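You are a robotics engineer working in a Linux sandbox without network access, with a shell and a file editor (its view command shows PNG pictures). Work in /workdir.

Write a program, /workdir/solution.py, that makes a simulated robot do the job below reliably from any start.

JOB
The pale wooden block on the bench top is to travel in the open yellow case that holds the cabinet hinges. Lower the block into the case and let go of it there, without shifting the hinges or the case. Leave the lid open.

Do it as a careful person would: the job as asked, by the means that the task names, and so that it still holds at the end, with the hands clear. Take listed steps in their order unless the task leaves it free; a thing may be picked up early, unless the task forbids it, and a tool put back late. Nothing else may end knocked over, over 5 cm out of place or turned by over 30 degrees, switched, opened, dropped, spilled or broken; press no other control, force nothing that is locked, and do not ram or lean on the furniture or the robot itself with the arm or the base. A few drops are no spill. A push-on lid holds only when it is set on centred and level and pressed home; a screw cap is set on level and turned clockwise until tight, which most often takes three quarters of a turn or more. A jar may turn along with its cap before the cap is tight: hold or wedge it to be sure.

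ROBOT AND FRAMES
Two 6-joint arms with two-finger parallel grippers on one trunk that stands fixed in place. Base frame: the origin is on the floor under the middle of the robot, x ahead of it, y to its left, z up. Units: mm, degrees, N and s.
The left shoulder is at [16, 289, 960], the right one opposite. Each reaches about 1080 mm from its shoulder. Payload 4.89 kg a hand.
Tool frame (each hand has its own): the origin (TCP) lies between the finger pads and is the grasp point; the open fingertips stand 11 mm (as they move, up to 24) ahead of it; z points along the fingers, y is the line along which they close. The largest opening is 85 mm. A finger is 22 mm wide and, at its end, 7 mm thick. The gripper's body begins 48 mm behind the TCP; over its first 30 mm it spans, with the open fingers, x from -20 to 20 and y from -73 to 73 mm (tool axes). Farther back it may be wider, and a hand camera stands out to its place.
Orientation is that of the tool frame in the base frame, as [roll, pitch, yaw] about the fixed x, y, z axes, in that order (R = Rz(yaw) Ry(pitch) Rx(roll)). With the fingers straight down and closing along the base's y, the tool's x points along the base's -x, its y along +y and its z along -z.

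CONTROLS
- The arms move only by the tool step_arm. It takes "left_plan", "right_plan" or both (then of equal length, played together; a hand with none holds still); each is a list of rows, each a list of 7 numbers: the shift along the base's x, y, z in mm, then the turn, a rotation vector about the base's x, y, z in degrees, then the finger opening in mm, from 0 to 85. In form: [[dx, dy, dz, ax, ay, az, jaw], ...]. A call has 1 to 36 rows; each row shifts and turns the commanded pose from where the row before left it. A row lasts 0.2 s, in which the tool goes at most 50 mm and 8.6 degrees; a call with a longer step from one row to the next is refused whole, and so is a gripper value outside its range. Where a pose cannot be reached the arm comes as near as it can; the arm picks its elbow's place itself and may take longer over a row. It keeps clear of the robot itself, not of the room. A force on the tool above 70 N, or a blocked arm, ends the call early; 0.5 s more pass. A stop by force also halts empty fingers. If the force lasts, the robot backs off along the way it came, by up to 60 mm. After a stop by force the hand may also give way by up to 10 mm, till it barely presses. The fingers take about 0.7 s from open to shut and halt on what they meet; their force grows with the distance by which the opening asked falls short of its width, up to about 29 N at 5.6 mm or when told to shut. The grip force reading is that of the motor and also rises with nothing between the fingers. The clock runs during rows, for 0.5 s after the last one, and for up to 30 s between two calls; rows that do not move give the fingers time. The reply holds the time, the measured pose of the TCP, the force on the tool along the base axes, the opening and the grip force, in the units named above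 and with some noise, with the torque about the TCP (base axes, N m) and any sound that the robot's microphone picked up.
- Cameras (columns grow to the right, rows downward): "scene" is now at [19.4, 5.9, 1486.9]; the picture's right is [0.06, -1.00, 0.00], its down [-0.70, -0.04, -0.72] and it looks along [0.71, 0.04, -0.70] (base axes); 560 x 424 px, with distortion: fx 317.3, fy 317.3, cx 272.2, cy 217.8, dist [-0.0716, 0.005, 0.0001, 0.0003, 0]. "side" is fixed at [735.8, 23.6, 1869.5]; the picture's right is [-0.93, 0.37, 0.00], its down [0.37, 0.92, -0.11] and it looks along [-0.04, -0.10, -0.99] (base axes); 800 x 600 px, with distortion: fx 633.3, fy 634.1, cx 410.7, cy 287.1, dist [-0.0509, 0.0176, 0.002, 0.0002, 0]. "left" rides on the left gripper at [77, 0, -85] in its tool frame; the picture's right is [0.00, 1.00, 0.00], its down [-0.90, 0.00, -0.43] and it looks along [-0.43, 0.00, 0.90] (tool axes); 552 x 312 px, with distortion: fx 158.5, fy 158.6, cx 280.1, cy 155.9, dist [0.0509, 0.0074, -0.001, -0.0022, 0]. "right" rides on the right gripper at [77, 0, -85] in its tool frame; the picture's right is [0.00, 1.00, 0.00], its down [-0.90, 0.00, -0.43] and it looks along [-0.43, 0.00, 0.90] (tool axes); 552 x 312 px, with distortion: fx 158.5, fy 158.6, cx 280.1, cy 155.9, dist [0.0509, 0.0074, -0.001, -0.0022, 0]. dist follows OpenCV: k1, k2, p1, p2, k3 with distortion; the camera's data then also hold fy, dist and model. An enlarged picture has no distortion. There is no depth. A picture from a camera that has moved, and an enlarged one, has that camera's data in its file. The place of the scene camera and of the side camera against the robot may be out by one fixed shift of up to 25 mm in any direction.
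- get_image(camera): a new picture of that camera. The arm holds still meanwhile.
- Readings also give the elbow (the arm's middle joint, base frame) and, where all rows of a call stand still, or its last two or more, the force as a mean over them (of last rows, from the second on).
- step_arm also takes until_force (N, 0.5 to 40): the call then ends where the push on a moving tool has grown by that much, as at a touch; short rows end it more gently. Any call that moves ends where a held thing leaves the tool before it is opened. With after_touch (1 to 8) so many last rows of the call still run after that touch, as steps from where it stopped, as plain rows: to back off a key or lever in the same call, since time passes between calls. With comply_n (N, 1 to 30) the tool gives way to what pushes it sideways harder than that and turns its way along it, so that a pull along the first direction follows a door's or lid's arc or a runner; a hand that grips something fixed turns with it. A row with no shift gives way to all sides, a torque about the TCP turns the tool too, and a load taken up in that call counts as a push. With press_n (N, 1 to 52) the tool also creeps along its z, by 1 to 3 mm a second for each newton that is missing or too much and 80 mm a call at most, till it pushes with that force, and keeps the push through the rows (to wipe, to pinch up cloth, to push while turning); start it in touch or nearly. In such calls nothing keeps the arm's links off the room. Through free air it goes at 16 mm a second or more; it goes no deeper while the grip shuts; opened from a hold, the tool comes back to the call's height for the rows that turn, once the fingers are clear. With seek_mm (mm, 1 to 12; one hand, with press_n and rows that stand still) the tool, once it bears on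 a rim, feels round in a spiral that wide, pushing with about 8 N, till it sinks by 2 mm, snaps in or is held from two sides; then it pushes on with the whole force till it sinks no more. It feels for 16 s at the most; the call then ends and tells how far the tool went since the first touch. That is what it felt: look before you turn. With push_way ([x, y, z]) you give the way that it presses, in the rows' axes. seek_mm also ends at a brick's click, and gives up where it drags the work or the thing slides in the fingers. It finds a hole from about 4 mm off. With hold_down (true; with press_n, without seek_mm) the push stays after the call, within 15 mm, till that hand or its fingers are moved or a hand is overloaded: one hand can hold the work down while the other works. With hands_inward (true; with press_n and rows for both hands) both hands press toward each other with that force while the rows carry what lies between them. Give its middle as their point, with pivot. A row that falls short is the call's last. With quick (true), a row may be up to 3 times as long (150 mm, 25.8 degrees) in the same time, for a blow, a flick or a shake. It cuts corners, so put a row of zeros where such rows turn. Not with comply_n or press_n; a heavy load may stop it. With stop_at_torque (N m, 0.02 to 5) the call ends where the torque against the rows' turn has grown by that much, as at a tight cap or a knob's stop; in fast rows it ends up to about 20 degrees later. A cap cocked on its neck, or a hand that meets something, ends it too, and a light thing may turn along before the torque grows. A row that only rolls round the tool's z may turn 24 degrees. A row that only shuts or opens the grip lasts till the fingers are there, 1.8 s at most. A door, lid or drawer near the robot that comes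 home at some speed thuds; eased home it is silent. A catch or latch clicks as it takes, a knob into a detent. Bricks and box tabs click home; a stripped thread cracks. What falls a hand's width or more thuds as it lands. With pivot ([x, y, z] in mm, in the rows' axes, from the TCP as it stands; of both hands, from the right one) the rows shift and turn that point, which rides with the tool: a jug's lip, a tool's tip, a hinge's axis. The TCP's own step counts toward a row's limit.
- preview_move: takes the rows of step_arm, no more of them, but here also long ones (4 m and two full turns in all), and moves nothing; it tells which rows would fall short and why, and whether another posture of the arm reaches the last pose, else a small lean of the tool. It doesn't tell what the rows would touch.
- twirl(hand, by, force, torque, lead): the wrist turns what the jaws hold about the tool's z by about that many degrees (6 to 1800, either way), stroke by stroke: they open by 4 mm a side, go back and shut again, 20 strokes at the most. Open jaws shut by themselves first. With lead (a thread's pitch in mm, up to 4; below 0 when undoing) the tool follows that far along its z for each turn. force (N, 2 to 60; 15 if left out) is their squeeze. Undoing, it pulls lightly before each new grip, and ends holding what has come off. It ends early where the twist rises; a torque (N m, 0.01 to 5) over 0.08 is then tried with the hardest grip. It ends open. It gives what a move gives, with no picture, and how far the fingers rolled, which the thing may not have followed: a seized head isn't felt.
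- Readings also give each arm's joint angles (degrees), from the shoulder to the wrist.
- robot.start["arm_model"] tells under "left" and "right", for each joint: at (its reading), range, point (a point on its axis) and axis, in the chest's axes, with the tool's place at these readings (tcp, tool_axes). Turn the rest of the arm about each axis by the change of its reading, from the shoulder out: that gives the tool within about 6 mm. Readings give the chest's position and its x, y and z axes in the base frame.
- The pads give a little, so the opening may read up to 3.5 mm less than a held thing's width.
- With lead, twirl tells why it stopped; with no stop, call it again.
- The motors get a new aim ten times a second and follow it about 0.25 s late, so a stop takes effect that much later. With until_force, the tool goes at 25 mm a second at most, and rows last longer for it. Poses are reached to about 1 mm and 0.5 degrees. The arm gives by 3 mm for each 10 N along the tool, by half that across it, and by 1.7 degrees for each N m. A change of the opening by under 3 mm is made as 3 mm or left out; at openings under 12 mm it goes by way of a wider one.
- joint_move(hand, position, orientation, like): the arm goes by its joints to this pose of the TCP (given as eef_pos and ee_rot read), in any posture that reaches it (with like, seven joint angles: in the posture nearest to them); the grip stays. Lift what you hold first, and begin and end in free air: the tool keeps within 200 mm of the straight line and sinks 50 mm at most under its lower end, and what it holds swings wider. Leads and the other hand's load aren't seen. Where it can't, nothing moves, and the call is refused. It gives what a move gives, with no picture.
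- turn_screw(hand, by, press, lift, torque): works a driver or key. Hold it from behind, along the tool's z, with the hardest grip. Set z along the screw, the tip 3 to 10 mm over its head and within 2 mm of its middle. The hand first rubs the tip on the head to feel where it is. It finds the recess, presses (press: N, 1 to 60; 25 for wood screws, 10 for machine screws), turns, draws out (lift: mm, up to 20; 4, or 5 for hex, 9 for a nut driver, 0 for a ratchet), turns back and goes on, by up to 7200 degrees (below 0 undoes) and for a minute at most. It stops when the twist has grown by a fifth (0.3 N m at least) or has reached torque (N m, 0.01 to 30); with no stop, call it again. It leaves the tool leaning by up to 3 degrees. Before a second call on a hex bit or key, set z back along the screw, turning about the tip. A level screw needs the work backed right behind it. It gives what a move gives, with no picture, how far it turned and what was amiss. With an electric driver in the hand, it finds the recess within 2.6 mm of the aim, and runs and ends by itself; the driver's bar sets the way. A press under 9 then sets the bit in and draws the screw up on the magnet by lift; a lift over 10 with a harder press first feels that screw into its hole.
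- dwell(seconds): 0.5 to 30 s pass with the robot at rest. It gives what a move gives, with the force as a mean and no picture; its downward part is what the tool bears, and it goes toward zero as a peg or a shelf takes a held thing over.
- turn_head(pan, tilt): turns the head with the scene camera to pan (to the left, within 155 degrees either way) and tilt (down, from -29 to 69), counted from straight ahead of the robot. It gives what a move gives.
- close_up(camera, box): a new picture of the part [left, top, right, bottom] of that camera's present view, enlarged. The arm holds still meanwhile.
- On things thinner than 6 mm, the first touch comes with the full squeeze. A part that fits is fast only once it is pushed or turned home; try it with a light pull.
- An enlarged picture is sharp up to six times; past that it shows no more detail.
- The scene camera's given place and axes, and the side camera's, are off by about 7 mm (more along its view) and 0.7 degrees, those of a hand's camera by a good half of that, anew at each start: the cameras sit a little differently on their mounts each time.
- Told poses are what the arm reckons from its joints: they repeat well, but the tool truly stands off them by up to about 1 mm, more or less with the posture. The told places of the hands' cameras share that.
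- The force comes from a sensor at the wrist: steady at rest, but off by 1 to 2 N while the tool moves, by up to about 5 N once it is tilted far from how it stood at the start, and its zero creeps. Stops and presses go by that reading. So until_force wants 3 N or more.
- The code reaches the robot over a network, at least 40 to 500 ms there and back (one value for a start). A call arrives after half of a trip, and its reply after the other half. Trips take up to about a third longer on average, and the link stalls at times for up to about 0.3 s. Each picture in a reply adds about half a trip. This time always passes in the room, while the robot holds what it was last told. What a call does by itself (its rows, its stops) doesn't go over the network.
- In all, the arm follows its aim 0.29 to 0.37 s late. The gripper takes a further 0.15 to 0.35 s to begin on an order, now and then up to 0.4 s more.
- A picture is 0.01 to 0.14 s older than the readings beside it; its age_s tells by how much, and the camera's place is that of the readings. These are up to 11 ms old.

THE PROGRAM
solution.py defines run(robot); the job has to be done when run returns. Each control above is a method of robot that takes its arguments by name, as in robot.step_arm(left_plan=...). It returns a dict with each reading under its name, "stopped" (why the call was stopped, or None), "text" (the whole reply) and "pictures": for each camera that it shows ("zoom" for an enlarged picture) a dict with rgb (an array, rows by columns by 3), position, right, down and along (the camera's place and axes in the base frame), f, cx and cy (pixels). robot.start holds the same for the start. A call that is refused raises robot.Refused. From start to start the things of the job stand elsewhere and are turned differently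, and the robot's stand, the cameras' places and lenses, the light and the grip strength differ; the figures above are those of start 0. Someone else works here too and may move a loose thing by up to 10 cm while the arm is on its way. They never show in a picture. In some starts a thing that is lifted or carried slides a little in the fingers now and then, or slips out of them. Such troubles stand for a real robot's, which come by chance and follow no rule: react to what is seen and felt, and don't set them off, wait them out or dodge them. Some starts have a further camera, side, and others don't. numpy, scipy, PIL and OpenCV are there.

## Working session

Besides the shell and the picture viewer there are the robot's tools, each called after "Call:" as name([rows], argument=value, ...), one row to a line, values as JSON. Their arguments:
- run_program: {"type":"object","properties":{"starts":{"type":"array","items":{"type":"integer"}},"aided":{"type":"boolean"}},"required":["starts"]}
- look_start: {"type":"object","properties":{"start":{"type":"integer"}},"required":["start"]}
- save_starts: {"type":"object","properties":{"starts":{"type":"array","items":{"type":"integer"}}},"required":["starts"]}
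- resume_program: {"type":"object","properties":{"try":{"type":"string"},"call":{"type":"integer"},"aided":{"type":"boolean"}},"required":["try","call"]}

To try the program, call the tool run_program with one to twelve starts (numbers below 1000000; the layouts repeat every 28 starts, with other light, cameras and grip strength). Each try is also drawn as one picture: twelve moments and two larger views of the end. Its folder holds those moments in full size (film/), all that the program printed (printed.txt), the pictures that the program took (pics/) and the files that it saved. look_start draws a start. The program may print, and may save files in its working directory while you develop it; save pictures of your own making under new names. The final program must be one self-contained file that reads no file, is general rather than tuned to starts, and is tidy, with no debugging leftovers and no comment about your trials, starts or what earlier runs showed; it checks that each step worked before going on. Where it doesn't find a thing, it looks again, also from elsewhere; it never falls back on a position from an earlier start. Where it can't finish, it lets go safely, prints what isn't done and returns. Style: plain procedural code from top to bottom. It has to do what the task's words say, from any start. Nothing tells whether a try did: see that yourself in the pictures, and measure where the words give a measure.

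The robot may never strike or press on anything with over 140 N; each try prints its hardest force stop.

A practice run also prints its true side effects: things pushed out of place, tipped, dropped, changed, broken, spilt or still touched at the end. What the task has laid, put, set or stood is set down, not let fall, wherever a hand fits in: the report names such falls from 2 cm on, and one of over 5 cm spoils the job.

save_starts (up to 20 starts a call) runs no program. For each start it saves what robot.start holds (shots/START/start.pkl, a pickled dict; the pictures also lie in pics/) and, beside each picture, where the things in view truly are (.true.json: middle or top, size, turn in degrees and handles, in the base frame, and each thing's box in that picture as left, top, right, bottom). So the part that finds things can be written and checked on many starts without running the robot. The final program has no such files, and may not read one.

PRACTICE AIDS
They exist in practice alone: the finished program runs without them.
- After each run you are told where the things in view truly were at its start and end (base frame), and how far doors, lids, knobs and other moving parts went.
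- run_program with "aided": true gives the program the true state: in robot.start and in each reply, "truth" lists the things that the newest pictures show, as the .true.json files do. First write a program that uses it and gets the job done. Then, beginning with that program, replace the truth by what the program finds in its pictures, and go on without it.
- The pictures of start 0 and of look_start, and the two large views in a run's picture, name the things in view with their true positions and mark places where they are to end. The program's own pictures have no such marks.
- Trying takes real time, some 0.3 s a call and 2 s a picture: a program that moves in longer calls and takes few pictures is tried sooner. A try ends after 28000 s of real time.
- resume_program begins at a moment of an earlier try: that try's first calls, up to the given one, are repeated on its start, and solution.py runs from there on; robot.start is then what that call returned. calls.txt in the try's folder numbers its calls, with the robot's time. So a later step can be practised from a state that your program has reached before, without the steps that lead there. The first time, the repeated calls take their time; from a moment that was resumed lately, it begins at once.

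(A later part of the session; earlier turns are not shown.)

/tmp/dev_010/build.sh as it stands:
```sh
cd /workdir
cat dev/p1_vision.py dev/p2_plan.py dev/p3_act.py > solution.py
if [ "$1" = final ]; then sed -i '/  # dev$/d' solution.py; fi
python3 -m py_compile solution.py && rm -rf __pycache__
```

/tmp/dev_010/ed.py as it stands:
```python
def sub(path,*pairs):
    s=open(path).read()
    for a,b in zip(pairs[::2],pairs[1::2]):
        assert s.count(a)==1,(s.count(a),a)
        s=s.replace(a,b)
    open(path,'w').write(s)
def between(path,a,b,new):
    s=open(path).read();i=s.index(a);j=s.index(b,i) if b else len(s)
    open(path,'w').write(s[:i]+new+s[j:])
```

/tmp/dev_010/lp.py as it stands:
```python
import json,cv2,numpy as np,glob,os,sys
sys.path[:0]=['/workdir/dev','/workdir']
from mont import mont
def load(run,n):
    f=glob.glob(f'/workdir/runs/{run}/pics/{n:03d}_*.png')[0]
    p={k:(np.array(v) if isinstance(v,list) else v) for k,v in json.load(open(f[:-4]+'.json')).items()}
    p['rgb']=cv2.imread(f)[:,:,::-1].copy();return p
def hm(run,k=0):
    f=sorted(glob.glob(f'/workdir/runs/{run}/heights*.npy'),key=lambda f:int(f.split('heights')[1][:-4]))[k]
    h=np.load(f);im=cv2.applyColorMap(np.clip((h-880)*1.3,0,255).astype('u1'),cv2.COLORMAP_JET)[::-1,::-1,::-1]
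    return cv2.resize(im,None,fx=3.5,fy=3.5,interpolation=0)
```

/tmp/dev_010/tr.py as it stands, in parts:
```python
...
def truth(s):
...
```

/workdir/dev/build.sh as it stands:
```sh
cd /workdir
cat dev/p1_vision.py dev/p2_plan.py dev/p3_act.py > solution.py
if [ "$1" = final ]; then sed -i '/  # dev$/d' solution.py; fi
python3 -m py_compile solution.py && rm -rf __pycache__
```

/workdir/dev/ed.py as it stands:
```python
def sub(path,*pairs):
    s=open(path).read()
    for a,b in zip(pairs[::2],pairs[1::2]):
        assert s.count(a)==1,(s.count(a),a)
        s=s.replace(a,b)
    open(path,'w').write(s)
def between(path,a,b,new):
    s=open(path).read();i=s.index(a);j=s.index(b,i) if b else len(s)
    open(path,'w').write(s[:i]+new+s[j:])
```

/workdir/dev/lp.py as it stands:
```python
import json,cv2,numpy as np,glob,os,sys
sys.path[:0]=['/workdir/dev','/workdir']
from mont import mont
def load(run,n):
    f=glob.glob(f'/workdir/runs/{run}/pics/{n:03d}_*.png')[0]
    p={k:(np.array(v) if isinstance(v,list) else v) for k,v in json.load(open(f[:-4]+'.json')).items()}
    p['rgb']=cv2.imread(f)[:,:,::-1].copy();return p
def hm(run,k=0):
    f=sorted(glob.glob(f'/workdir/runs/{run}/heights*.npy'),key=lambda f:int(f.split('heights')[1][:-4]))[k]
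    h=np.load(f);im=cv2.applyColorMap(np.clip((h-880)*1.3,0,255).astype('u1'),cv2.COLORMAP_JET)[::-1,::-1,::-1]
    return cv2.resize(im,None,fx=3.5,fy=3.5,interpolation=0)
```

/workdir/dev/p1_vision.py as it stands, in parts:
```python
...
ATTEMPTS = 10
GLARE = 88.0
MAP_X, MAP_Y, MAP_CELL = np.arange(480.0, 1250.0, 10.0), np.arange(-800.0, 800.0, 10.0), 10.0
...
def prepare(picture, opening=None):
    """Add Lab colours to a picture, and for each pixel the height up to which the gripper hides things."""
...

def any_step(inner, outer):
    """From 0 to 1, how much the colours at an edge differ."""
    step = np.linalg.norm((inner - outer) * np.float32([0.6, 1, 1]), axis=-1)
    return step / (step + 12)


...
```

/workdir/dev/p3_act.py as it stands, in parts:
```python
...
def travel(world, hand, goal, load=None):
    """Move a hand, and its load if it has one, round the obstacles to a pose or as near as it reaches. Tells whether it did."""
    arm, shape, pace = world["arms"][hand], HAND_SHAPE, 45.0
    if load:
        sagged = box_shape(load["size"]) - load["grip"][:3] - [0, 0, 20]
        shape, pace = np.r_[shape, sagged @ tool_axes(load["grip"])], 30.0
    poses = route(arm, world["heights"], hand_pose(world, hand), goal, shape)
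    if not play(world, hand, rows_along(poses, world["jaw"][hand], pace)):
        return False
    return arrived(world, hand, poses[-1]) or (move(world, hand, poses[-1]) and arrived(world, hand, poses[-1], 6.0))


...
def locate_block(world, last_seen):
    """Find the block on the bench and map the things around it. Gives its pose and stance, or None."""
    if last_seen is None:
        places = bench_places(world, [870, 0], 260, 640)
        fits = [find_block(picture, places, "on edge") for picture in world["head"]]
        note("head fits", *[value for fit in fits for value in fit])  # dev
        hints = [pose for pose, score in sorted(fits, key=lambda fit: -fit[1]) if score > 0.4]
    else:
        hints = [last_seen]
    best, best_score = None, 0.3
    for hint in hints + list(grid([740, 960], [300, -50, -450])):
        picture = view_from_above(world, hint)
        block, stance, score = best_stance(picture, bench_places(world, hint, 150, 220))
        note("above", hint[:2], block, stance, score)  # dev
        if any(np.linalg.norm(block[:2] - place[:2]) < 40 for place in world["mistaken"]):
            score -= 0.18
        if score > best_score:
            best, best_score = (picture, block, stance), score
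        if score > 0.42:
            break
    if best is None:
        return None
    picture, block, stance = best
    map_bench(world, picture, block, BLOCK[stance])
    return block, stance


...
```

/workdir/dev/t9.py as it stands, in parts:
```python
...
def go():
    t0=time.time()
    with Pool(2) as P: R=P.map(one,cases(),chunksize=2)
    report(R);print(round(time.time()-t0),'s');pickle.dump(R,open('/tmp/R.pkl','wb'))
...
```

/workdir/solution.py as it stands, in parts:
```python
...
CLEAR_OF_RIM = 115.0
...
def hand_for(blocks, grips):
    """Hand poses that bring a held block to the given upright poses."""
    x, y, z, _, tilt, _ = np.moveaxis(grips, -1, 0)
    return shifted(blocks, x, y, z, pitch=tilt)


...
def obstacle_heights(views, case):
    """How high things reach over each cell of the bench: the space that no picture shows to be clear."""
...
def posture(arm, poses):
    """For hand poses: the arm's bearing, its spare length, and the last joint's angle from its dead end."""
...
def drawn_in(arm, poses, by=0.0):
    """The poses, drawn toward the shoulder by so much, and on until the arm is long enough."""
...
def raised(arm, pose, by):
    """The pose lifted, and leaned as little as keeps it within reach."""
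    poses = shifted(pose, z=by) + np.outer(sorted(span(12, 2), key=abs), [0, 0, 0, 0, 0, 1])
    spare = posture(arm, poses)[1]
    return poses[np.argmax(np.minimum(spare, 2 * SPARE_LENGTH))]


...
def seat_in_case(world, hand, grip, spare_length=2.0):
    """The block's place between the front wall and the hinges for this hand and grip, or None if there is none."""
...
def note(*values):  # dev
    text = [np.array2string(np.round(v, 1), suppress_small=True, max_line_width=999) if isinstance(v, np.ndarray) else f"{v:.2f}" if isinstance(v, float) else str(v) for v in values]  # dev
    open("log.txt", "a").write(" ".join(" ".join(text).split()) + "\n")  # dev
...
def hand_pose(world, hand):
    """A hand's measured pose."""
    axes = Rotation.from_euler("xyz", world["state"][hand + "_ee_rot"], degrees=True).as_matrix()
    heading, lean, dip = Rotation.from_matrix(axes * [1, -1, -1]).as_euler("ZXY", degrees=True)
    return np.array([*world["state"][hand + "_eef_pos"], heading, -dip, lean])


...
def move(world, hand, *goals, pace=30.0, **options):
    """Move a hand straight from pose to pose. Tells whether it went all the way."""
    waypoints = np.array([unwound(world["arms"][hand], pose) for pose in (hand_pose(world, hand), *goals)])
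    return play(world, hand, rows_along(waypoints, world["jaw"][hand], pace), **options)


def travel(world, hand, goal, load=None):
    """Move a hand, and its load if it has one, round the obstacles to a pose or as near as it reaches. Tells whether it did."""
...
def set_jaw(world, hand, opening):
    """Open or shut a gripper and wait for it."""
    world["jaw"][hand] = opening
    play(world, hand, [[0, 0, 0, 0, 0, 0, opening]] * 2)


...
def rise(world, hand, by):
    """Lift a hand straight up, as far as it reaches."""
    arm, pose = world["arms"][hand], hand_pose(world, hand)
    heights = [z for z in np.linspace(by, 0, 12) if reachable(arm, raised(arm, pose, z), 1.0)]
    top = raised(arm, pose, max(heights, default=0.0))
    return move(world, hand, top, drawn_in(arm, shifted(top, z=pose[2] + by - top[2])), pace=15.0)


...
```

View /tmp/a.png

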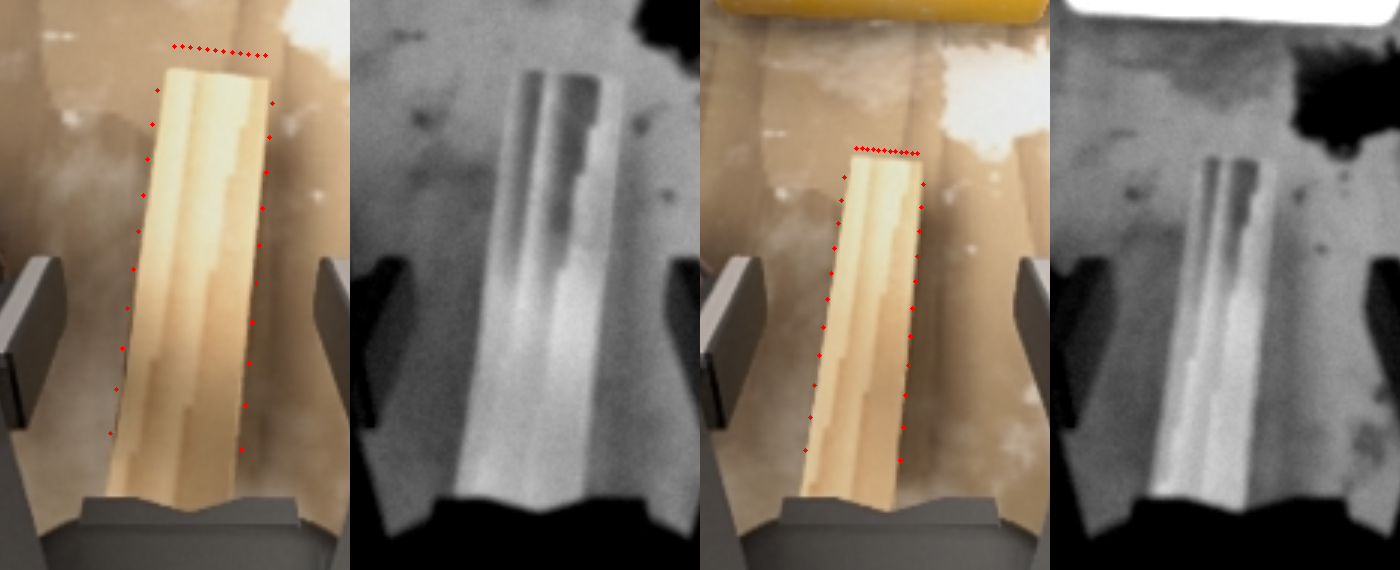

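```bash
cd /workdir; cat dev/t9.py; python3 - <<'E'
import sys;sys.path[:0]=['dev','.']
from t3 import *
from lp import *
p=prepare(load('014_start166',21),70)
for v in range(112,250,10):
    u=int(289-(v-117)*0.095);print(v,p['rgb'][v,u-6:u+7].mean(0).round(),p['lab'][v,u-6:u+7].mean(0).round())
E
```

```text
"""Block scorer: true against best false score."""
from ds import *
import solution as S,time,pickle
from solution import *
from multiprocessing import Pool
np.set_printoptions(suppress=True,precision=2,linewidth=200)
def cases(pats=('009*','01*')):
    out=[]
    for r in runs(*pats):
        try: its=items(r)
        except Exception as e: continue
        t=truth(its[0]['s']%28);b=np.r_[t['block']['centre'],t['block']['yaw'],0,0];case=np.r_[t['case']['top'][:2],922.5,0,0,0]
        err=arr(re.search(r'head error \[(.*?)\]',open(f'/workdir/runs/{r}/log.txt').read())[1])
        for f in sorted(glob.glob(f'/workdir/runs/{r}/pics/*_zoom.png'))[:2]: out.append(dict(run=r,n=int(os.path.basename(f)[:3]),kind='head',width=None,block=b,case=case,err=err))
        for it in its:
            if it['kind']=='closed': break
            if it['kind'] in('above','hover','low'): out.append(dict(it,block=b,case=case,err=0))
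    return out
def pic(c):
    p=load(c['run'],c['n']);p['position']=p['position']+c['err'];return prepare(p,c['width'])
def one(c):
    p=pic(c);b=c['block'];w={'case':c['case']}
    mid=[870,0] if c['kind']=='head' else b if c['kind']!='above' else arr(re.search(r'\[(.*?)\]',c['line'])[1])
    half={'head':(260,640),'above':(150,220),'hover':(112,112),'low':(70,70)}[c['kind']]
    places=bench_places(w,mid,*half);near=np.linalg.norm(places[:,:2]-b[:2],axis=1)
    vis=near.min()<5 and in_sight(p,b[None,:3]+[0,0,35])[1][0]
    res=dict(run=c['run'],n=c['n'],kind=c['kind'],pos=None,neg=None,other=None)
    if vis:
        pose,sc=S.find_block(p,places,'on edge');ok=np.linalg.norm(pose[:2]-b[:2])<28 and abs(half_turn(pose[3]-b[3]))<6
        if not ok: sc=S.find_block(p,places[near<12],'on edge')[1]
        res.update(pos=sc,ok=ok,d=np.r_[local(b,pose)[:2],half_turn(pose[3]-b[3])])
        if c['kind']=='above': res['other']=max(S.find_block(p,places[near<110],st)[1] for st in('flat','on end'))
    if True:
        loc=local(b,places+[0,0,35]);far=places[(np.abs(loc[:,0])>130)|(np.abs(loc[:,1])>75)] if c['kind']!='low' else places[(np.abs(loc[:,0])>45)|(np.abs(loc[:,1])>30)]
        fits=[S.find_block(p,far,st) for st in (BLOCK if c['kind']=='above' else ['on edge'])]
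        pose,sc=max(fits,key=lambda f:f[1]);res.update(neg=sc,negpose=pose)
    return res
def report(R):
    for k in('head','above','hover','low'):
        P=sorted((round(r['pos'],2),r['run'][9:]+':'+str(r['n'])+('' if r['ok'] else '!')) for r in R if r['kind']==k and r['pos'] is not None)
        N=sorted(((round(r['neg'],2),r['run'][9:]+':'+str(r['n'])) for r in R if r['kind']==k and r['neg'] is not None),reverse=True)
        D=np.array([r['d'] for r in R if r['kind']==k and r['pos'] is not None and r['ok']])
        print(k,len(P),'miss',sum('!' in p[1] for p in P),'pos',' '.join(f'{a}({b})' for a,b in P[:5]),'med',P[len(P)//2][0],'| neg',' '.join(f'{a}({b})' for a,b in N[:5]),'med',N[len(N)//2][0] if N else '','| rms',np.sqrt((D**2).mean(0)))
    print('stance margin',sorted(round(r['pos']-r['other'],2) for r in R if r['other'] is not None)[:6])
def go():
    t0=time.time()
    with Pool(2) as P: R=P.map(one,cases(),chunksize=2)
    report(R);print(round(time.time()-t0),'s');pickle.dump(R,open('/tmp/R.pkl','wb'))
if __name__=='__main__': go()
112 [196. 165. 129.] [70.  6. 23.]
122 [229. 222. 187.] [88. -3. 18.]
132 [229. 222. 186.] [88. -3. 18.]
142 [229. 221. 187.] [88. -3. 18.]
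152 [228. 219. 182.] [87. -3. 19.]
162 [228. 219. 183.] [87. -2. 19.]
172 [229. 217. 177.] [87. -2. 21.]
182 [227. 206. 163.] [83.  1. 24.]
192 [220. 189. 142.] [78.  5. 28.]
202 [208. 172. 127.] [72.  7. 28.]
212 [185. 150. 110.] [64.  7. 26.]
222 [167. 136.  98.] [59.  6. 25.]
232 [152. 121.  84.] [53.  7. 25.]
242 [153. 121.  85.] [53.  8. 25.]
```

```bash
cd /workdir; python3 - <<'E'
import glob,cv2,numpy as np
o=[]
for d in sorted(glob.glob('runs/01[034]*')):
    fs=[f for f in sorted(glob.glob(d+'/pics/*_left.png'))][1:6]
    o.append(d[-3:]+':'+','.join(str(int(np.percentile(cv2.imread(f)[...,2],99.8))) for f in fs))
print('  '.join(o))
E
cd dev; export OMP_NUM_THREADS=1; timeout 560 python3 t9.py
```

```text
t38:255,228,248,229,223  t39:255,250,255,255,250  t40:255,255,255,255,255  t41:249,255,255,255,245  t42:235,241,250,241,232  t43:255,255,244,232,245  t44:240,234,223,213,199  t46:255,244,253,249,253  t47:246,234,255,250,237  t48:244,214,219,215,199  t49:239,255,237,240,231  t50:255,255,255,245,218  114:253,255,254,243,245  115:255,241,252,240,239  117:255,255,252,241,245  118:255,255,255,220,194  119:254,255,255,239,251  121:255,236,250,247,252  128:255,255,186,198,180  129:255,255,255,255,254  134:240,243,248,241,249  135:250,237,253,248,246  138:246,241,254,255,232  139:255,203,227,227,222  142:243,218,246,234,224  143:255,255,243,255,245  145:255,255,238,221,242  146:253,252,252,254,219  147:255,255,238,254,236  150:255,255,239,199,218  152:255,255,255,235,226  162:255,249,214,201,177  163:255,253,231,248,255  166:235,251,246,237,244  167:255,255,255,249,255  174:255,255,255,254,255
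head 53 miss 2 pos 0.33(50:6!) 0.4(43:7!) 0.4(75:6) 0.44(150:6) 0.45(68:6) med 0.68 | neg 0.66(117:6) 0.57(56:7) 0.56(121:7) 0.55(166:7) 0.52(40:7) med 0.27 | rms [6.83 7.2  1.21]
above 54 miss 0 pos 0.44(118:13) 0.49(166:14) 0.49(38:13) 0.54(150:13) 0.57(43:18) med 0.7 | neg 0.36(28:13) 0.34(163:13) 0.33(51:13) 0.33(32:18) 0.33(152:13) med 0.26 | rms [3.4  3.91 0.69]
hover 57 miss 0 pos 0.5(166:28) 0.52(166:33) 0.55(166:30) 0.63(139:16) 0.64(143:16) med 0.77 | neg 0.42(75:15) 0.4(163:16) 0.37(117:16) 0.36(142:16) 0.33(60:15) med 0.22 | rms [4.04 2.61 0.48]
low 52 miss 0 pos 0.44(166:21) 0.49(139:20) 0.55(166:37) 0.55(34:20) 0.56(138:21) med 0.66 | neg 0.84(135:20) 0.82(55:22) 0.56(167:19) 0.4(166:37) 0.4(166:21) med 0.3 | rms [4.64 2.55 0.57]
stance margin [0.02, 0.08, 0.11, 0.21, 0.21, 0.24]
109 s
```

```bash
cd /workdir/dev; cat > t26.py <<'E'
import t9,sys,solution as S,numpy as np
def make(onset,width,comp,cap=10):
    def wood_step(inner, outer, bench):
        yellow, beyond, lighter = inner[..., 2], outer[..., 2], inner[..., 0] - outer[..., 0]
        if comp:
            yellow=yellow*(1+comp*np.clip(inner[...,0]-78,0,cap));beyond=beyond*(1+comp*np.clip(outer[...,0]-78,0,cap))
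        case_yellow = 0.7 * bench[2] + 25
        glare = np.clip((inner[..., 0] - onset) / width, 0, 1)
        step = np.where(outer[...,2] > case_yellow, 0.4 * (outer[...,2] - inner[...,2]), yellow - np.maximum(beyond, bench[2] - 4))
        step = np.where(glare > 0, np.maximum(step, 0.3 * glare * lighter), step)
        step += 0.15 * np.minimum(np.abs(lighter), 30)
        wooden = np.maximum(np.clip((yellow - bench[2] + 8) / 8, 0, 1), glare * np.clip(yellow / 8, 0, 1))
        return step / (np.abs(step) + 2) * wooden * np.clip((case_yellow + 6 - inner[...,2]) / 6, 0, 1)
    return wood_step
for a in eval(sys.argv[1]):
    print('==',a);S.wood_step=make(*a);S.GLARE=a[0];t9.go()
E
export OMP_NUM_THREADS=1; timeout 570 python3 t26.py "[(80,6,0),(83,4,0),(88,5,0.04),(84,5,0.03)]" | cut -c1-260
```

```text
== (80, 6, 0)
head 53 miss 2 pos 0.33(50:6!) 0.4(75:6) 0.41(43:7!) 0.44(150:6) 0.45(68:6) med 0.69 | neg 0.66(117:6) 0.64(33:6) 0.57(56:7) 0.56(121:7) 0.55(166:7) med 0.29 | rms [6.82 7.13 1.18]
above 54 miss 0 pos 0.44(118:13) 0.49(38:13) 0.54(150:13) 0.6(128:13) 0.61(35:13) med 0.71 | neg 0.43(32:18) 0.36(28:13) 0.36(129:13) 0.35(52:13) 0.35(150:13) med 0.27 | rms [3.36 3.85 0.65]
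hover 57 miss 1 pos 0.54(166:33) 0.63(139:16) 0.64(143:16) 0.64(166:28) 0.64(31:16) med 0.78 | neg 0.46(60:15) 0.42(75:15) 0.4(163:16) 0.37(52:18) 0.37(117:16) med 0.24 | rms [2.97 2.64 0.46]
low 52 miss 0 pos 0.49(139:20) 0.55(34:20) 0.56(166:21) 0.56(41:20) 0.56(44:20) med 0.66 | neg 0.82(55:22) 0.56(167:19) 0.4(166:37) 0.4(166:21) 0.39(38:20) med 0.3 | rms [3.19 2.5  0.55]
stance margin [0.1, 0.21, 0.21, 0.21, 0.21, 0.24]
109 s
== (83, 4, 0)
head 53 miss 2 pos 0.33(50:6!) 0.4(75:6) 0.41(43:7!) 0.44(150:6) 0.45(68:6) med 0.69 | neg 0.66(117:6) 0.57(56:7) 0.56(121:7) 0.55(166:7) 0.52(40:7) med 0.29 | rms [6.82 7.15 1.17]
above 54 miss 0 pos 0.44(118:13) 0.49(38:13) 0.54(150:13) 0.6(128:13) 0.61(35:13) med 0.71 | neg 0.42(32:18) 0.36(28:13) 0.36(129:13) 0.35(52:13) 0.35(150:13) med 0.27 | rms [3.39 3.84 0.67]
hover 57 miss 1 pos 0.53(166:33) 0.62(166:28) 0.63(139:16) 0.64(143:16) 0.64(31:16) med 0.78 | neg 0.42(75:15) 0.4(163:16) 0.37(117:16) 0.36(60:15) 0.36(142:16) med 0.23 | rms [2.97 2.63 0.49]
low 52 miss 0 pos 0.49(139:20) 0.55(166:21) 0.55(34:20) 0.56(41:20) 0.56(44:20) med 0.66 | neg 0.84(135:20) 0.82(55:22) 0.56(167:19) 0.4(166:37) 0.4(166:21) med 0.3 | rms [3.19 2.5  0.55]
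stance margin [0.11, 0.2, 0.2, 0.21, 0.21, 0.24]
106 s
== (88, 5, 0.04)
head 53 miss 1 pos 0.33(50:6!) 0.4(75:6) 0.44(150:6) 0.45(68:6) 0.46(114:6) med 0.69 | neg 0.66(117:6) 0.57(56:7) 0.56(121:7) 0.53(40:7) 0.51(28:7) med 0.28 | rms [6.79 7.08 1.18]
above 54 miss 0 pos 0.44(118:13) 0.49(38:13) 0.54(150:13) 0.6(128:13) 0.61(35:13) med 0.72 | neg 0.44(52:13) 0.42(32:22) 0.38(40:13) 0.37(32:18) 0.36(32:15) med 0.26 | rms [3.35 3.84 0.65]
hover 57 miss 0 pos 0.55(166:33) 0.61(166:28) 0.63(139:16) 0.65(143:16) 0.67(121:15) med 0.79 | neg 0.49(42:14) 0.42(75:15) 0.42(52:18) 0.4(163:16) 0.38(60:15) med 0.23 | rms [2.97 2.62 0.46]
low 52 miss 0 pos 0.49(139:20) 0.55(166:21) 0.55(34:20) 0.56(44:20) 0.58(128:20) med 0.66 | neg 0.56(167:19) 0.47(55:22) 0.42(166:37) 0.4(166:21) 0.38(41:20) med 0.3 | rms [3.19 2.49 0.55]
stance margin [0.12, 0.2, 0.2, 0.21, 0.25, 0.25]
103 s
== (84, 5, 0.03)
head 53 miss 2 pos 0.33(50:6!) 0.4(75:6) 0.44(150:6) 0.44(43:7!) 0.45(68:6) med 0.69 | neg 0.66(117:6) 0.57(56:7) 0.56(121:7) 0.54(40:7) 0.51(28:7) med 0.28 | rms [6.87 7.17 1.18]
above 54 miss 0 pos 0.44(118:13) 0.49(38:13) 0.54(150:13) 0.6(128:13) 0.61(35:13) med 0.71 | neg 0.43(52:13) 0.41(32:22) 0.38(32:18) 0.35(40:13) 0.34(51:13) med 0.26 | rms [3.34 3.86 0.65]
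hover 57 miss 0 pos 0.55(166:33) 0.63(139:16) 0.63(166:28) 0.65(143:16) 0.67(121:15) med 0.79 | neg 0.45(75:15) 0.44(42:14) 0.4(52:18) 0.4(163:16) 0.37(60:15) med 0.23 | rms [2.97 2.61 0.47]
low 52 miss 0 pos 0.49(139:20) 0.55(34:20) 0.56(166:21) 0.56(44:20) 0.58(128:20) med 0.66 | neg 0.83(55:22) 0.56(167:19) 0.42(166:37) 0.4(166:21) 0.38(41:20) med 0.3 | rms [3.19 2.49 0.55]
stance margin [0.11, 0.2, 0.21, 0.21, 0.24, 0.25]
105 s
```

```bash
cd /workdir; python3 - <<'E'
import sys;sys.path.insert(0,'dev')
from ed import *
between('dev/p1_vision.py','def wood_step(','def any_step(','''def wood_step(inner, outer, bench):
    """From -1 to 1, how much the colours at an edge look like the block: yellower than the bench, or glaring.

    Bright light bleaches the wood, so yellow counts for more where it is light.
    """
    yellow, beyond = (lab[..., 2] * np.interp(lab[..., 0], [78, 88], [1.0, 1.3]) for lab in (inner, outer))
    lighter, case_yellow = inner[..., 0] - outer[..., 0], 0.7 * bench[2] + 25
    glare = np.clip((inner[..., 0] - GLARE) / 5, 0, 1)
    step = yellow - np.maximum(beyond, bench[2] - 4)
    step = np.where(outer[..., 2] > case_yellow, 0.4 * (outer - inner)[..., 2], step)
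    step = np.where(glare > 0, np.maximum(step, 0.3 * glare * lighter), step)
    step += 0.15 * np.minimum(np.abs(lighter), 30)
    wooden = np.maximum(np.clip((yellow - bench[2] + 8) / 8, 0, 1), glare * np.clip(yellow / 8, 0, 1))
    return step / (np.abs(step) + 2) * wooden * np.clip((case_yellow + 6 - inner[..., 2]) / 6, 0, 1)


''')
sub('dev/p1_vision.py','GLARE = 88.0','GLARE = 85.0')
E
sh dev/build.sh; cd dev; OMP_NUM_THREADS=1 python3 t9.py | cut -c1-260
```

```text
head 53 miss 2 pos 0.33(50:6!) 0.4(75:6) 0.44(150:6) 0.44(43:7!) 0.45(68:6) med 0.69 | neg 0.66(117:6) 0.57(56:7) 0.56(121:7) 0.54(40:7) 0.51(28:7) med 0.28 | rms [6.86 7.17 1.17]
above 54 miss 0 pos 0.44(118:13) 0.49(38:13) 0.54(150:13) 0.6(128:13) 0.61(35:13) med 0.71 | neg 0.43(52:13) 0.41(32:22) 0.38(32:18) 0.35(40:13) 0.34(51:13) med 0.26 | rms [3.34 3.86 0.65]
hover 57 miss 0 pos 0.55(166:33) 0.62(166:28) 0.63(139:16) 0.65(143:16) 0.67(121:15) med 0.79 | neg 0.44(42:14) 0.41(75:15) 0.4(52:18) 0.4(163:16) 0.37(60:15) med 0.23 | rms [2.96 2.6  0.47]
low 52 miss 0 pos 0.49(139:20) 0.55(166:21) 0.55(34:20) 0.56(44:20) 0.58(128:20) med 0.66 | neg 0.83(55:22) 0.56(167:19) 0.42(166:37) 0.4(166:21) 0.38(41:20) med 0.3 | rms [3.2  2.48 0.55]
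stance margin [0.11, 0.19, 0.2, 0.21, 0.24, 0.25]
109 s
```

```bash
cd /workdir; python3 - <<'E'
import sys;sys.path.insert(0,'dev')
from ed import *
sub('dev/p3_act.py','''    best, best_score = None, 0.3
''','''    best, best_score = None, min(0.3 + 0.06 * len(world["mistaken"]), 0.42)
''','''    """Find the block on the bench and map the things around it. Gives its pose and stance, or None."""
''','''    """Find the block on the bench and map the things around it. Gives its pose and stance, or None.

    It looks from place to place until it is sure, and failing that takes the likeliest fit.
    """
''')
E
sh dev/build.sh; cat dev/inj_moved.py; echo ------; cat dev/inj_drop.py
```

```text
_lb, _lc, _ho, _n = locate_block, locate_case, hover_over, {"b": 0, "c": 0, "h": 0}
def locate_block(world, last):
    found = _lb(world, last); _n["b"] += 1
    if found and _n["b"] == 1:
        rng = np.random.default_rng(int(world["state"]["time_s"] * 100)); a = rng.uniform(0, 6.28)
        found = (found[0] + [90 * np.cos(a), 90 * np.sin(a), 0, rng.uniform(-25, 25), 0, 0], found[1])
        note("INJECT block", found[0])
    return found
_pic = put_in_case
def put_in_case(world, load, seat):
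    _n["c"] += 1
    if _n["c"] == 1:
        rng = np.random.default_rng(int(world["state"]["time_s"] * 100)); a = rng.uniform(1.2, 5.08)
        world["case"] = world["case"] + [90 * np.cos(a), 90 * np.sin(a), 0, rng.uniform(-8, 8), 0, 0]
        world["heights"] = obstacle_heights(world["views"], world["case"])
        note("INJECT case", world["case"])
        seat = seat_in_case(world, load["hand"], load["grip"])
    return _pic(world, load, seat)
------

_pic, _n = put_in_case, {"c": 0}
def put_in_case(world, load, seat):
    _n["c"] += 1
    if _n["c"] == 1:
        hand = load["hand"]; pose = hand_pose(world, hand)
        move(world, hand, drawn_in(world["arms"][hand], pose + [0, 0, 15, 0, 0, 0]) + [0, 0, 0, 0, 0, 0])
        pose = hand_pose(world, hand)
        goals = [pose + [0, 0, 0, 0, 0, s * 38] for s in (1, -1)]
        move(world, hand, max(goals, key=lambda g: posture(world["arms"][hand], g)[1]))
        set_jaw(world, hand, 75.0); note("INJECT drop"); rise(world, hand, 30); set_jaw(world, hand, 0.0)
    return _pic(world, load, seat)
```

```bash
cd /workdir; cat > dev/inj_all.py <<'E'

_pic, _lic, _lb, _n = put_in_case, lies_in_case, locate_block, {"c": 0, "l": 0, "b": 0}
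def _mode(world):
    return int(np.digitize(world["case"][1], [-190, -120, -55]))
def locate_block(world, last):
    found = _lb(world, last); _n["b"] += 1
    if found and _n["b"] == 1 and _mode(world) == 0:
        found = (found[0] + [-60, -70, 0, 20, 0, 0], found[1]); note("INJECT block", found[0])
    return found
def put_in_case(world, load, seat):
    _n["c"] += 1; hand = load["hand"]
    if _n["c"] == 1 and _mode(world) == 0:
        world["case"] = world["case"] + [-60, 60, 0, 5, 0, 0]
        world["heights"] = obstacle_heights(world["views"], world["case"]); note("INJECT case", world["case"])
        seat = seat_in_case(world, hand, load["grip"])
    elif _n["c"] == 1 and _mode(world) == 1:
        move(world, hand, drawn_in(world["arms"][hand], hand_pose(world, hand) + [0, 0, 15, 0, 0, 0]))
        pose = hand_pose(world, hand)
        move(world, hand, max([pose + [0, 0, 0, 0, 0, s * 38] for s in (1, -1)], key=lambda g: posture(world["arms"][hand], g)[1]))
        set_jaw(world, hand, 75.0); note("INJECT drop"); rise(world, hand, 30); set_jaw(world, hand, 0.0)
    elif _n["c"] == 1 and _mode(world) == 2:
        travel(world, hand, raised(world["arms"][hand], hand_for(seat, load["grip"]), CLEAR_OF_RIM), load)
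        set_jaw(world, hand, 60.0); note("INJECT drop over case"); set_jaw(world, hand, 0.0)
    return _pic(world, load, seat)
def lies_in_case(world, load):
    return _lic(world, load) and _mode(world) != 3
E
cat dev/inj_all.py >> solution.py; python3 - <<'E'
import sys;sys.path[:0]=['dev']
from tr import truth
import numpy as np
print({s:int(np.digitize(truth(s)['case']['top'][1],[-190,-120,-55])) for s in range(28)})
E
```

```text
{0: 1, 1: 0, 2: 0, 3: 3, 4: 3, 5: 2, 6: 2, 7: 0, 8: 3, 9: 1, 10: 1, 11: 2, 12: 0, 13: 2, 14: 2, 15: 0, 16: 1, 17: 3, 18: 2, 19: 0, 20: 3, 21: 2, 22: 1, 23: 3, 24: 3, 25: 3, 26: 0, 27: 1}
```

Call:
run_program(starts=[169,168,179,172])

```text
start 169: the program ran to its end; ended at 79 s after 33 calls; force stops 0; side effects: none; picture: runs/015_start169/film.png
truly, at the start (base frame, mm): cleat block middle [697.0, 85.0, 915.0], turned 5.0 degrees; hinge case top [812.0, -200.0, 885.0], turned -90.0 degrees; hinge case right latch middle [656.0, -313.0, 930.0], turned to 60.0 degrees (shut 0.0, open 60.0); hinge case left latch middle [656.0, -87.0, 930.0], turned to 60.0 degrees (shut 0.0, open 60.0)
truly, at the end (base frame, mm): cleat block middle [755.0, -230.0, 920.0], turned -90.0 degrees; hinge case top [812.0, -200.0, 885.0], turned -90.0 degrees; vise handle middle [545.0, 500.0, 942.0], turned to 0.0 degrees (shut 0.0, open 2700.0); vise jaw middle [678.0, 500.0, 953.0], slid to 0.0 (shut 0.0, open 45.0)
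truly, parts that move: hinge case right latch turns from 0 (shut) to 60 (open) degrees: 60 at the start, 60 to 60 on the way, 60 at the end; hinge case left latch turns from 0 (shut) to 60 (open) degrees: 60 at the start, 60 to 60 on the way, 60 at the end; vise handle turns from 0 (shut) to 2700 (open) degrees: 0 at the start, 0 to 0 on the way, 0 at the end; vise jaw slides from 0 (shut) to 45 (open) mm: 0 at the start, 0 to 0 on the way, 0 at the end; hinge case lid turns from 0 (shut) to 100 (open) degrees: 100 at the start, 100 to 100 on the way, 100 at the end; sander pad turns from 0 (shut) to 360 (open) degrees: 0 at the start, 0 to 0 on the way, 0 at the end; palm sander switch turns from -24 (shut) to 24 (open) degrees: -24 at the start, -24 to -24 on the way, -24 at the end; nailer safety nose slides from 0 (shut) to 5 (open) mm: -0 at the start, -0 to -0 on the way, -0 at the end
Done: the block is in the case, beside the hinges.

start 168: the program ran to its end; ended at 225 s after 100 calls; force stops 0; side effects: none; picture: runs/015_start168/film.png
truly, at the start (base frame, mm): cleat block middle [765.0, 166.0, 915.0], turned 68.0 degrees; hinge case top [910.0, -175.0, 885.0], turned -90.0 degrees; hinge case right latch middle [754.0, -288.0, 930.0], turned to 60.0 degrees (shut 0.0, open 60.0)
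truly, at the end (base frame, mm): cleat block middle [851.0, -202.0, 920.0], turned -90.0 degrees; hinge case top [910.0, -175.0, 885.0], turned -90.0 degrees; vise handle middle [595.0, 450.0, 942.0], turned to 0.0 degrees (shut 0.0, open 2700.0)
truly, parts that move: hinge case right latch turns from 0 (shut) to 60 (open) degrees: 60 at the start, 60 to 60 on the way, 60 at the end; vise handle turns from 0 (shut) to 2700 (open) degrees: 0 at the start, 0 to 0 on the way, 0 at the end; hinge case lid turns from 0 (shut) to 100 (open) degrees: 100 at the start, 100 to 100 on the way, 100 at the end; hinge case left latch turns from 0 (shut) to 60 (open) degrees: 60 at the start, 60 to 60 on the way, 60 at the end; nailer safety nose slides from 0 (shut) to 5 (open) mm: -0 at the start, -0 to -0 on the way, -0 at the end; palm sander switch turns from -24 (shut) to 24 (open) degrees: -24 at the start, -24 to -24 on the way, -24 at the end; vise jaw slides from 0 (shut) to 45 (open) mm: 0 at the start, 0 to 0 on the way, 0 at the end; sander pad turns from 0 (shut) to 360 (open) degrees: 0 at the start, 0 to 0 on the way, 0 at the end
Done: the block is in the case, beside the hinges.

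start 179: the program ran to its end; ended at 226 s after 91 calls; force stops 0; side effects: vise block was dropped, not set down; cleat block was let fall 10 cm into its place; picture: runs/015_start179/film.png
truly, at the start (base frame, mm): cleat block middle [729.0, 226.0, 915.0], turned 50.0 degrees; hinge case top [910.0, -69.0, 885.0], turned -90.0 degrees; hinge case right latch middle [754.0, -182.0, 930.0], turned to 60.0 degrees (shut 0.0, open 60.0); vise handle middle [595.0, 450.0, 942.0], turned to 0.0 degrees (shut 0.0, open 2700.0)
truly, at the end (base frame, mm): cleat block middle [863.0, -43.0, 920.0], turned 89.0 degrees; hinge case top [910.0, -69.0, 885.0], turned -90.0 degrees; vise handle middle [595.0, 450.0, 942.0], turned to 0.0 degrees (shut 0.0, open 2700.0)
truly, parts that move: hinge case right latch turns from 0 (shut) to 60 (open) degrees: 60 at the start, 60 to 60 on the way, 60 at the end; vise handle turns from 0 (shut) to 2700 (open) degrees: 0 at the start, 0 to 0 on the way, 0 at the end; hinge case left latch turns from 0 (shut) to 60 (open) degrees: 60 at the start, 60 to 60 on the way, 60 at the end; hinge case lid turns from 0 (shut) to 100 (open) degrees: 100 at the start, 100 to 100 on the way, 100 at the end; palm sander switch turns from -24 (shut) to 24 (open) degrees: -24 at the start, -24 to -24 on the way, -24 at the end; sander pad turns from 0 (shut) to 360 (open) degrees: 0 at the start, 0 to 0 on the way, 0 at the end; vise jaw slides from 0 (shut) to 45 (open) mm: 0 at the start, 0 to 0 on the way, 0 at the end; nailer safety nose slides from 0 (shut) to 5 (open) mm: -0 at the start, -0 to -0 on the way, -0 at the end
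Not done: the block wasn't found on the bench, nor seen to stand in the case.

start 172: the program ran to its end; ended at 195 s after 86 calls; force stops 0; side effects: none; picture: runs/015_start172/film.png
truly, at the start (base frame, mm): cleat block middle [736.0, 294.0, 915.0], turned -56.0 degrees; hinge case top [860.0, -11.0, 885.0], turned -90.0 degrees; vise handle middle [545.0, 550.0, 942.0], turned to 0.0 degrees (shut 0.0, open 2700.0); vise jaw middle [678.0, 550.0, 953.0], slid to 0.0 (shut 0.0, open 45.0); hinge case right latch middle [704.0, -124.0, 930.0], turned to 60.0 degrees (shut 0.0, open 60.0); hinge case left latch middle [704.0, 102.0, 930.0], turned to 60.0 degrees (shut 0.0, open 60.0)
truly, at the end (base frame, mm): cleat block middle [804.0, 23.0, 920.0], turned 90.0 degrees; hinge case top [860.0, -11.0, 885.0], turned -90.0 degrees; vise handle middle [545.0, 550.0, 942.0], turned to 0.0 degrees (shut 0.0, open 2700.0); vise jaw middle [678.0, 550.0, 953.0], slid to 0.0 (shut 0.0, open 45.0)
truly, parts that move: vise handle turns from 0 (shut) to 2700 (open) degrees: 0 at the start, 0 to 0 on the way, 0 at the end; vise jaw slides from 0 (shut) to 45 (open) mm: 0 at the start, 0 to 0 on the way, 0 at the end; hinge case right latch turns from 0 (shut) to 60 (open) degrees: 60 at the start, 60 to 60 on the way, 60 at the end; hinge case left latch turns from 0 (shut) to 60 (open) degrees: 60 at the start, 60 to 60 on the way, 60 at the end; hinge case lid turns from 0 (shut) to 100 (open) degrees: 100 at the start, 100 to 100 on the way, 100 at the end; sander pad turns from 0 (shut) to 360 (open) degrees: 0 at the start, 0 to 0 on the way, 0 at the end; palm sander switch turns from -24 (shut) to 24 (open) degrees: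 -24 at the start, -24 to -24 on the way, -24 at the end; nailer safety nose slides from 0 (shut) to 5 (open) mm: -0 at the start, -0 to -0 on the way, -0 at the end
Not done: the block wasn't found on the bench, nor seen to stand in the case.
```

```bash
cd /workdir; sh dev/build.sh final; wc solution.py; grep -nE "note\(|np\.save|open\(|# dev|INJECT" solution.py; awk 'length>120{print FILENAME": "FNR": "length}' solution.py; python3 -m pyflakes solution.py 2>&1 | head; python3 - <<'E'
import ast,re
s=open('/workdir/solution.py').read();t=ast.parse(s)
names=[n.name for n in t.body if isinstance(n,ast.FunctionDef)]+[x.id for n in t.body if isinstance(n,ast.Assign) for tg in n.targets for x in ast.walk(tg) if isinstance(x,ast.Name)]
print('unused',[n for n in names if len(re.findall(r'\b'+n+r'\b',s))<2])
for f in [n for n in ast.walk(t) if isinstance(n,ast.FunctionDef)]:
    st={x.id for x in ast.walk(f) if isinstance(x,ast.Name) and isinstance(x.ctx,ast.Store)}|{a.arg for a in f.args.args}
    ld={x.id for x in ast.walk(f) if isinstance(x,ast.Name) and isinstance(x.ctx,ast.Load)}
    if st-ld-{'_'}: print(f.name,st-ld-{'_'})
print([ (m.start(),s[m.end():m.end()+30]) for m in re.finditer(r'\n\n\n\n',s)])
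print([l for l,p in zip(s.split('\n')[2:],zip(s.split('\n'),s.split('\n')[1:])) if l.startswith('# ---') and p!=('','')])
E
grep -n "#" solution.py
```

```text
 1017  6379 49079 solution.py
solution.py: 627: 128
python3.13: No module named pyflakes
unused ['run']
[]
[]
26:# The block is held across its width, 9 mm in from a face. Unless it is on edge, it is held at a
27:# slant, from which a quarter turn takes it from flat to on end, and from on end to on edge.
39:# Corners of the open gripper, its camera and the wrist, in the tool frame.
46:# ---------------------------------------------------------------- geometry
124:# ---------------------------------------------------------------- seeing
396:# ---------------------------------------------------------------- planning
578:# ---------------------------------------------------------------- moving
692:# ---------------------------------------------------------------- looking
853:# ---------------------------------------------------------------- the job
```

```bash
cd /workdir; python3 - <<'E'
import sys;sys.path.insert(0,'dev')
from ed import *
sub('dev/p3_act.py','''    """Move a hand, and its load if it has one, round the obstacles to a pose or as near as it reaches. Tells whether it did."""''','''    """Move a hand, with its load if any, round the obstacles to a pose or as near as it reaches. Tells whether it did."""''')
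sub('dev/p3_act.py','''    """Move a hand, with its load if any, round the obstacles to a pose or as near as it reaches. Tells whether it did."""''','''    """Move a hand and its load round the obstacles to a pose, or as near as it reaches. Tells whether it did."""''')
E
sh dev/build.sh final; awk 'length>120{print FILENAME": "FNR": "length}' solution.py; md5sum solution.py; cp solution.py dev/final_candidate.py
```

```text
1d8d324f0bf6e373819be87ffd7f7933  solution.py
```

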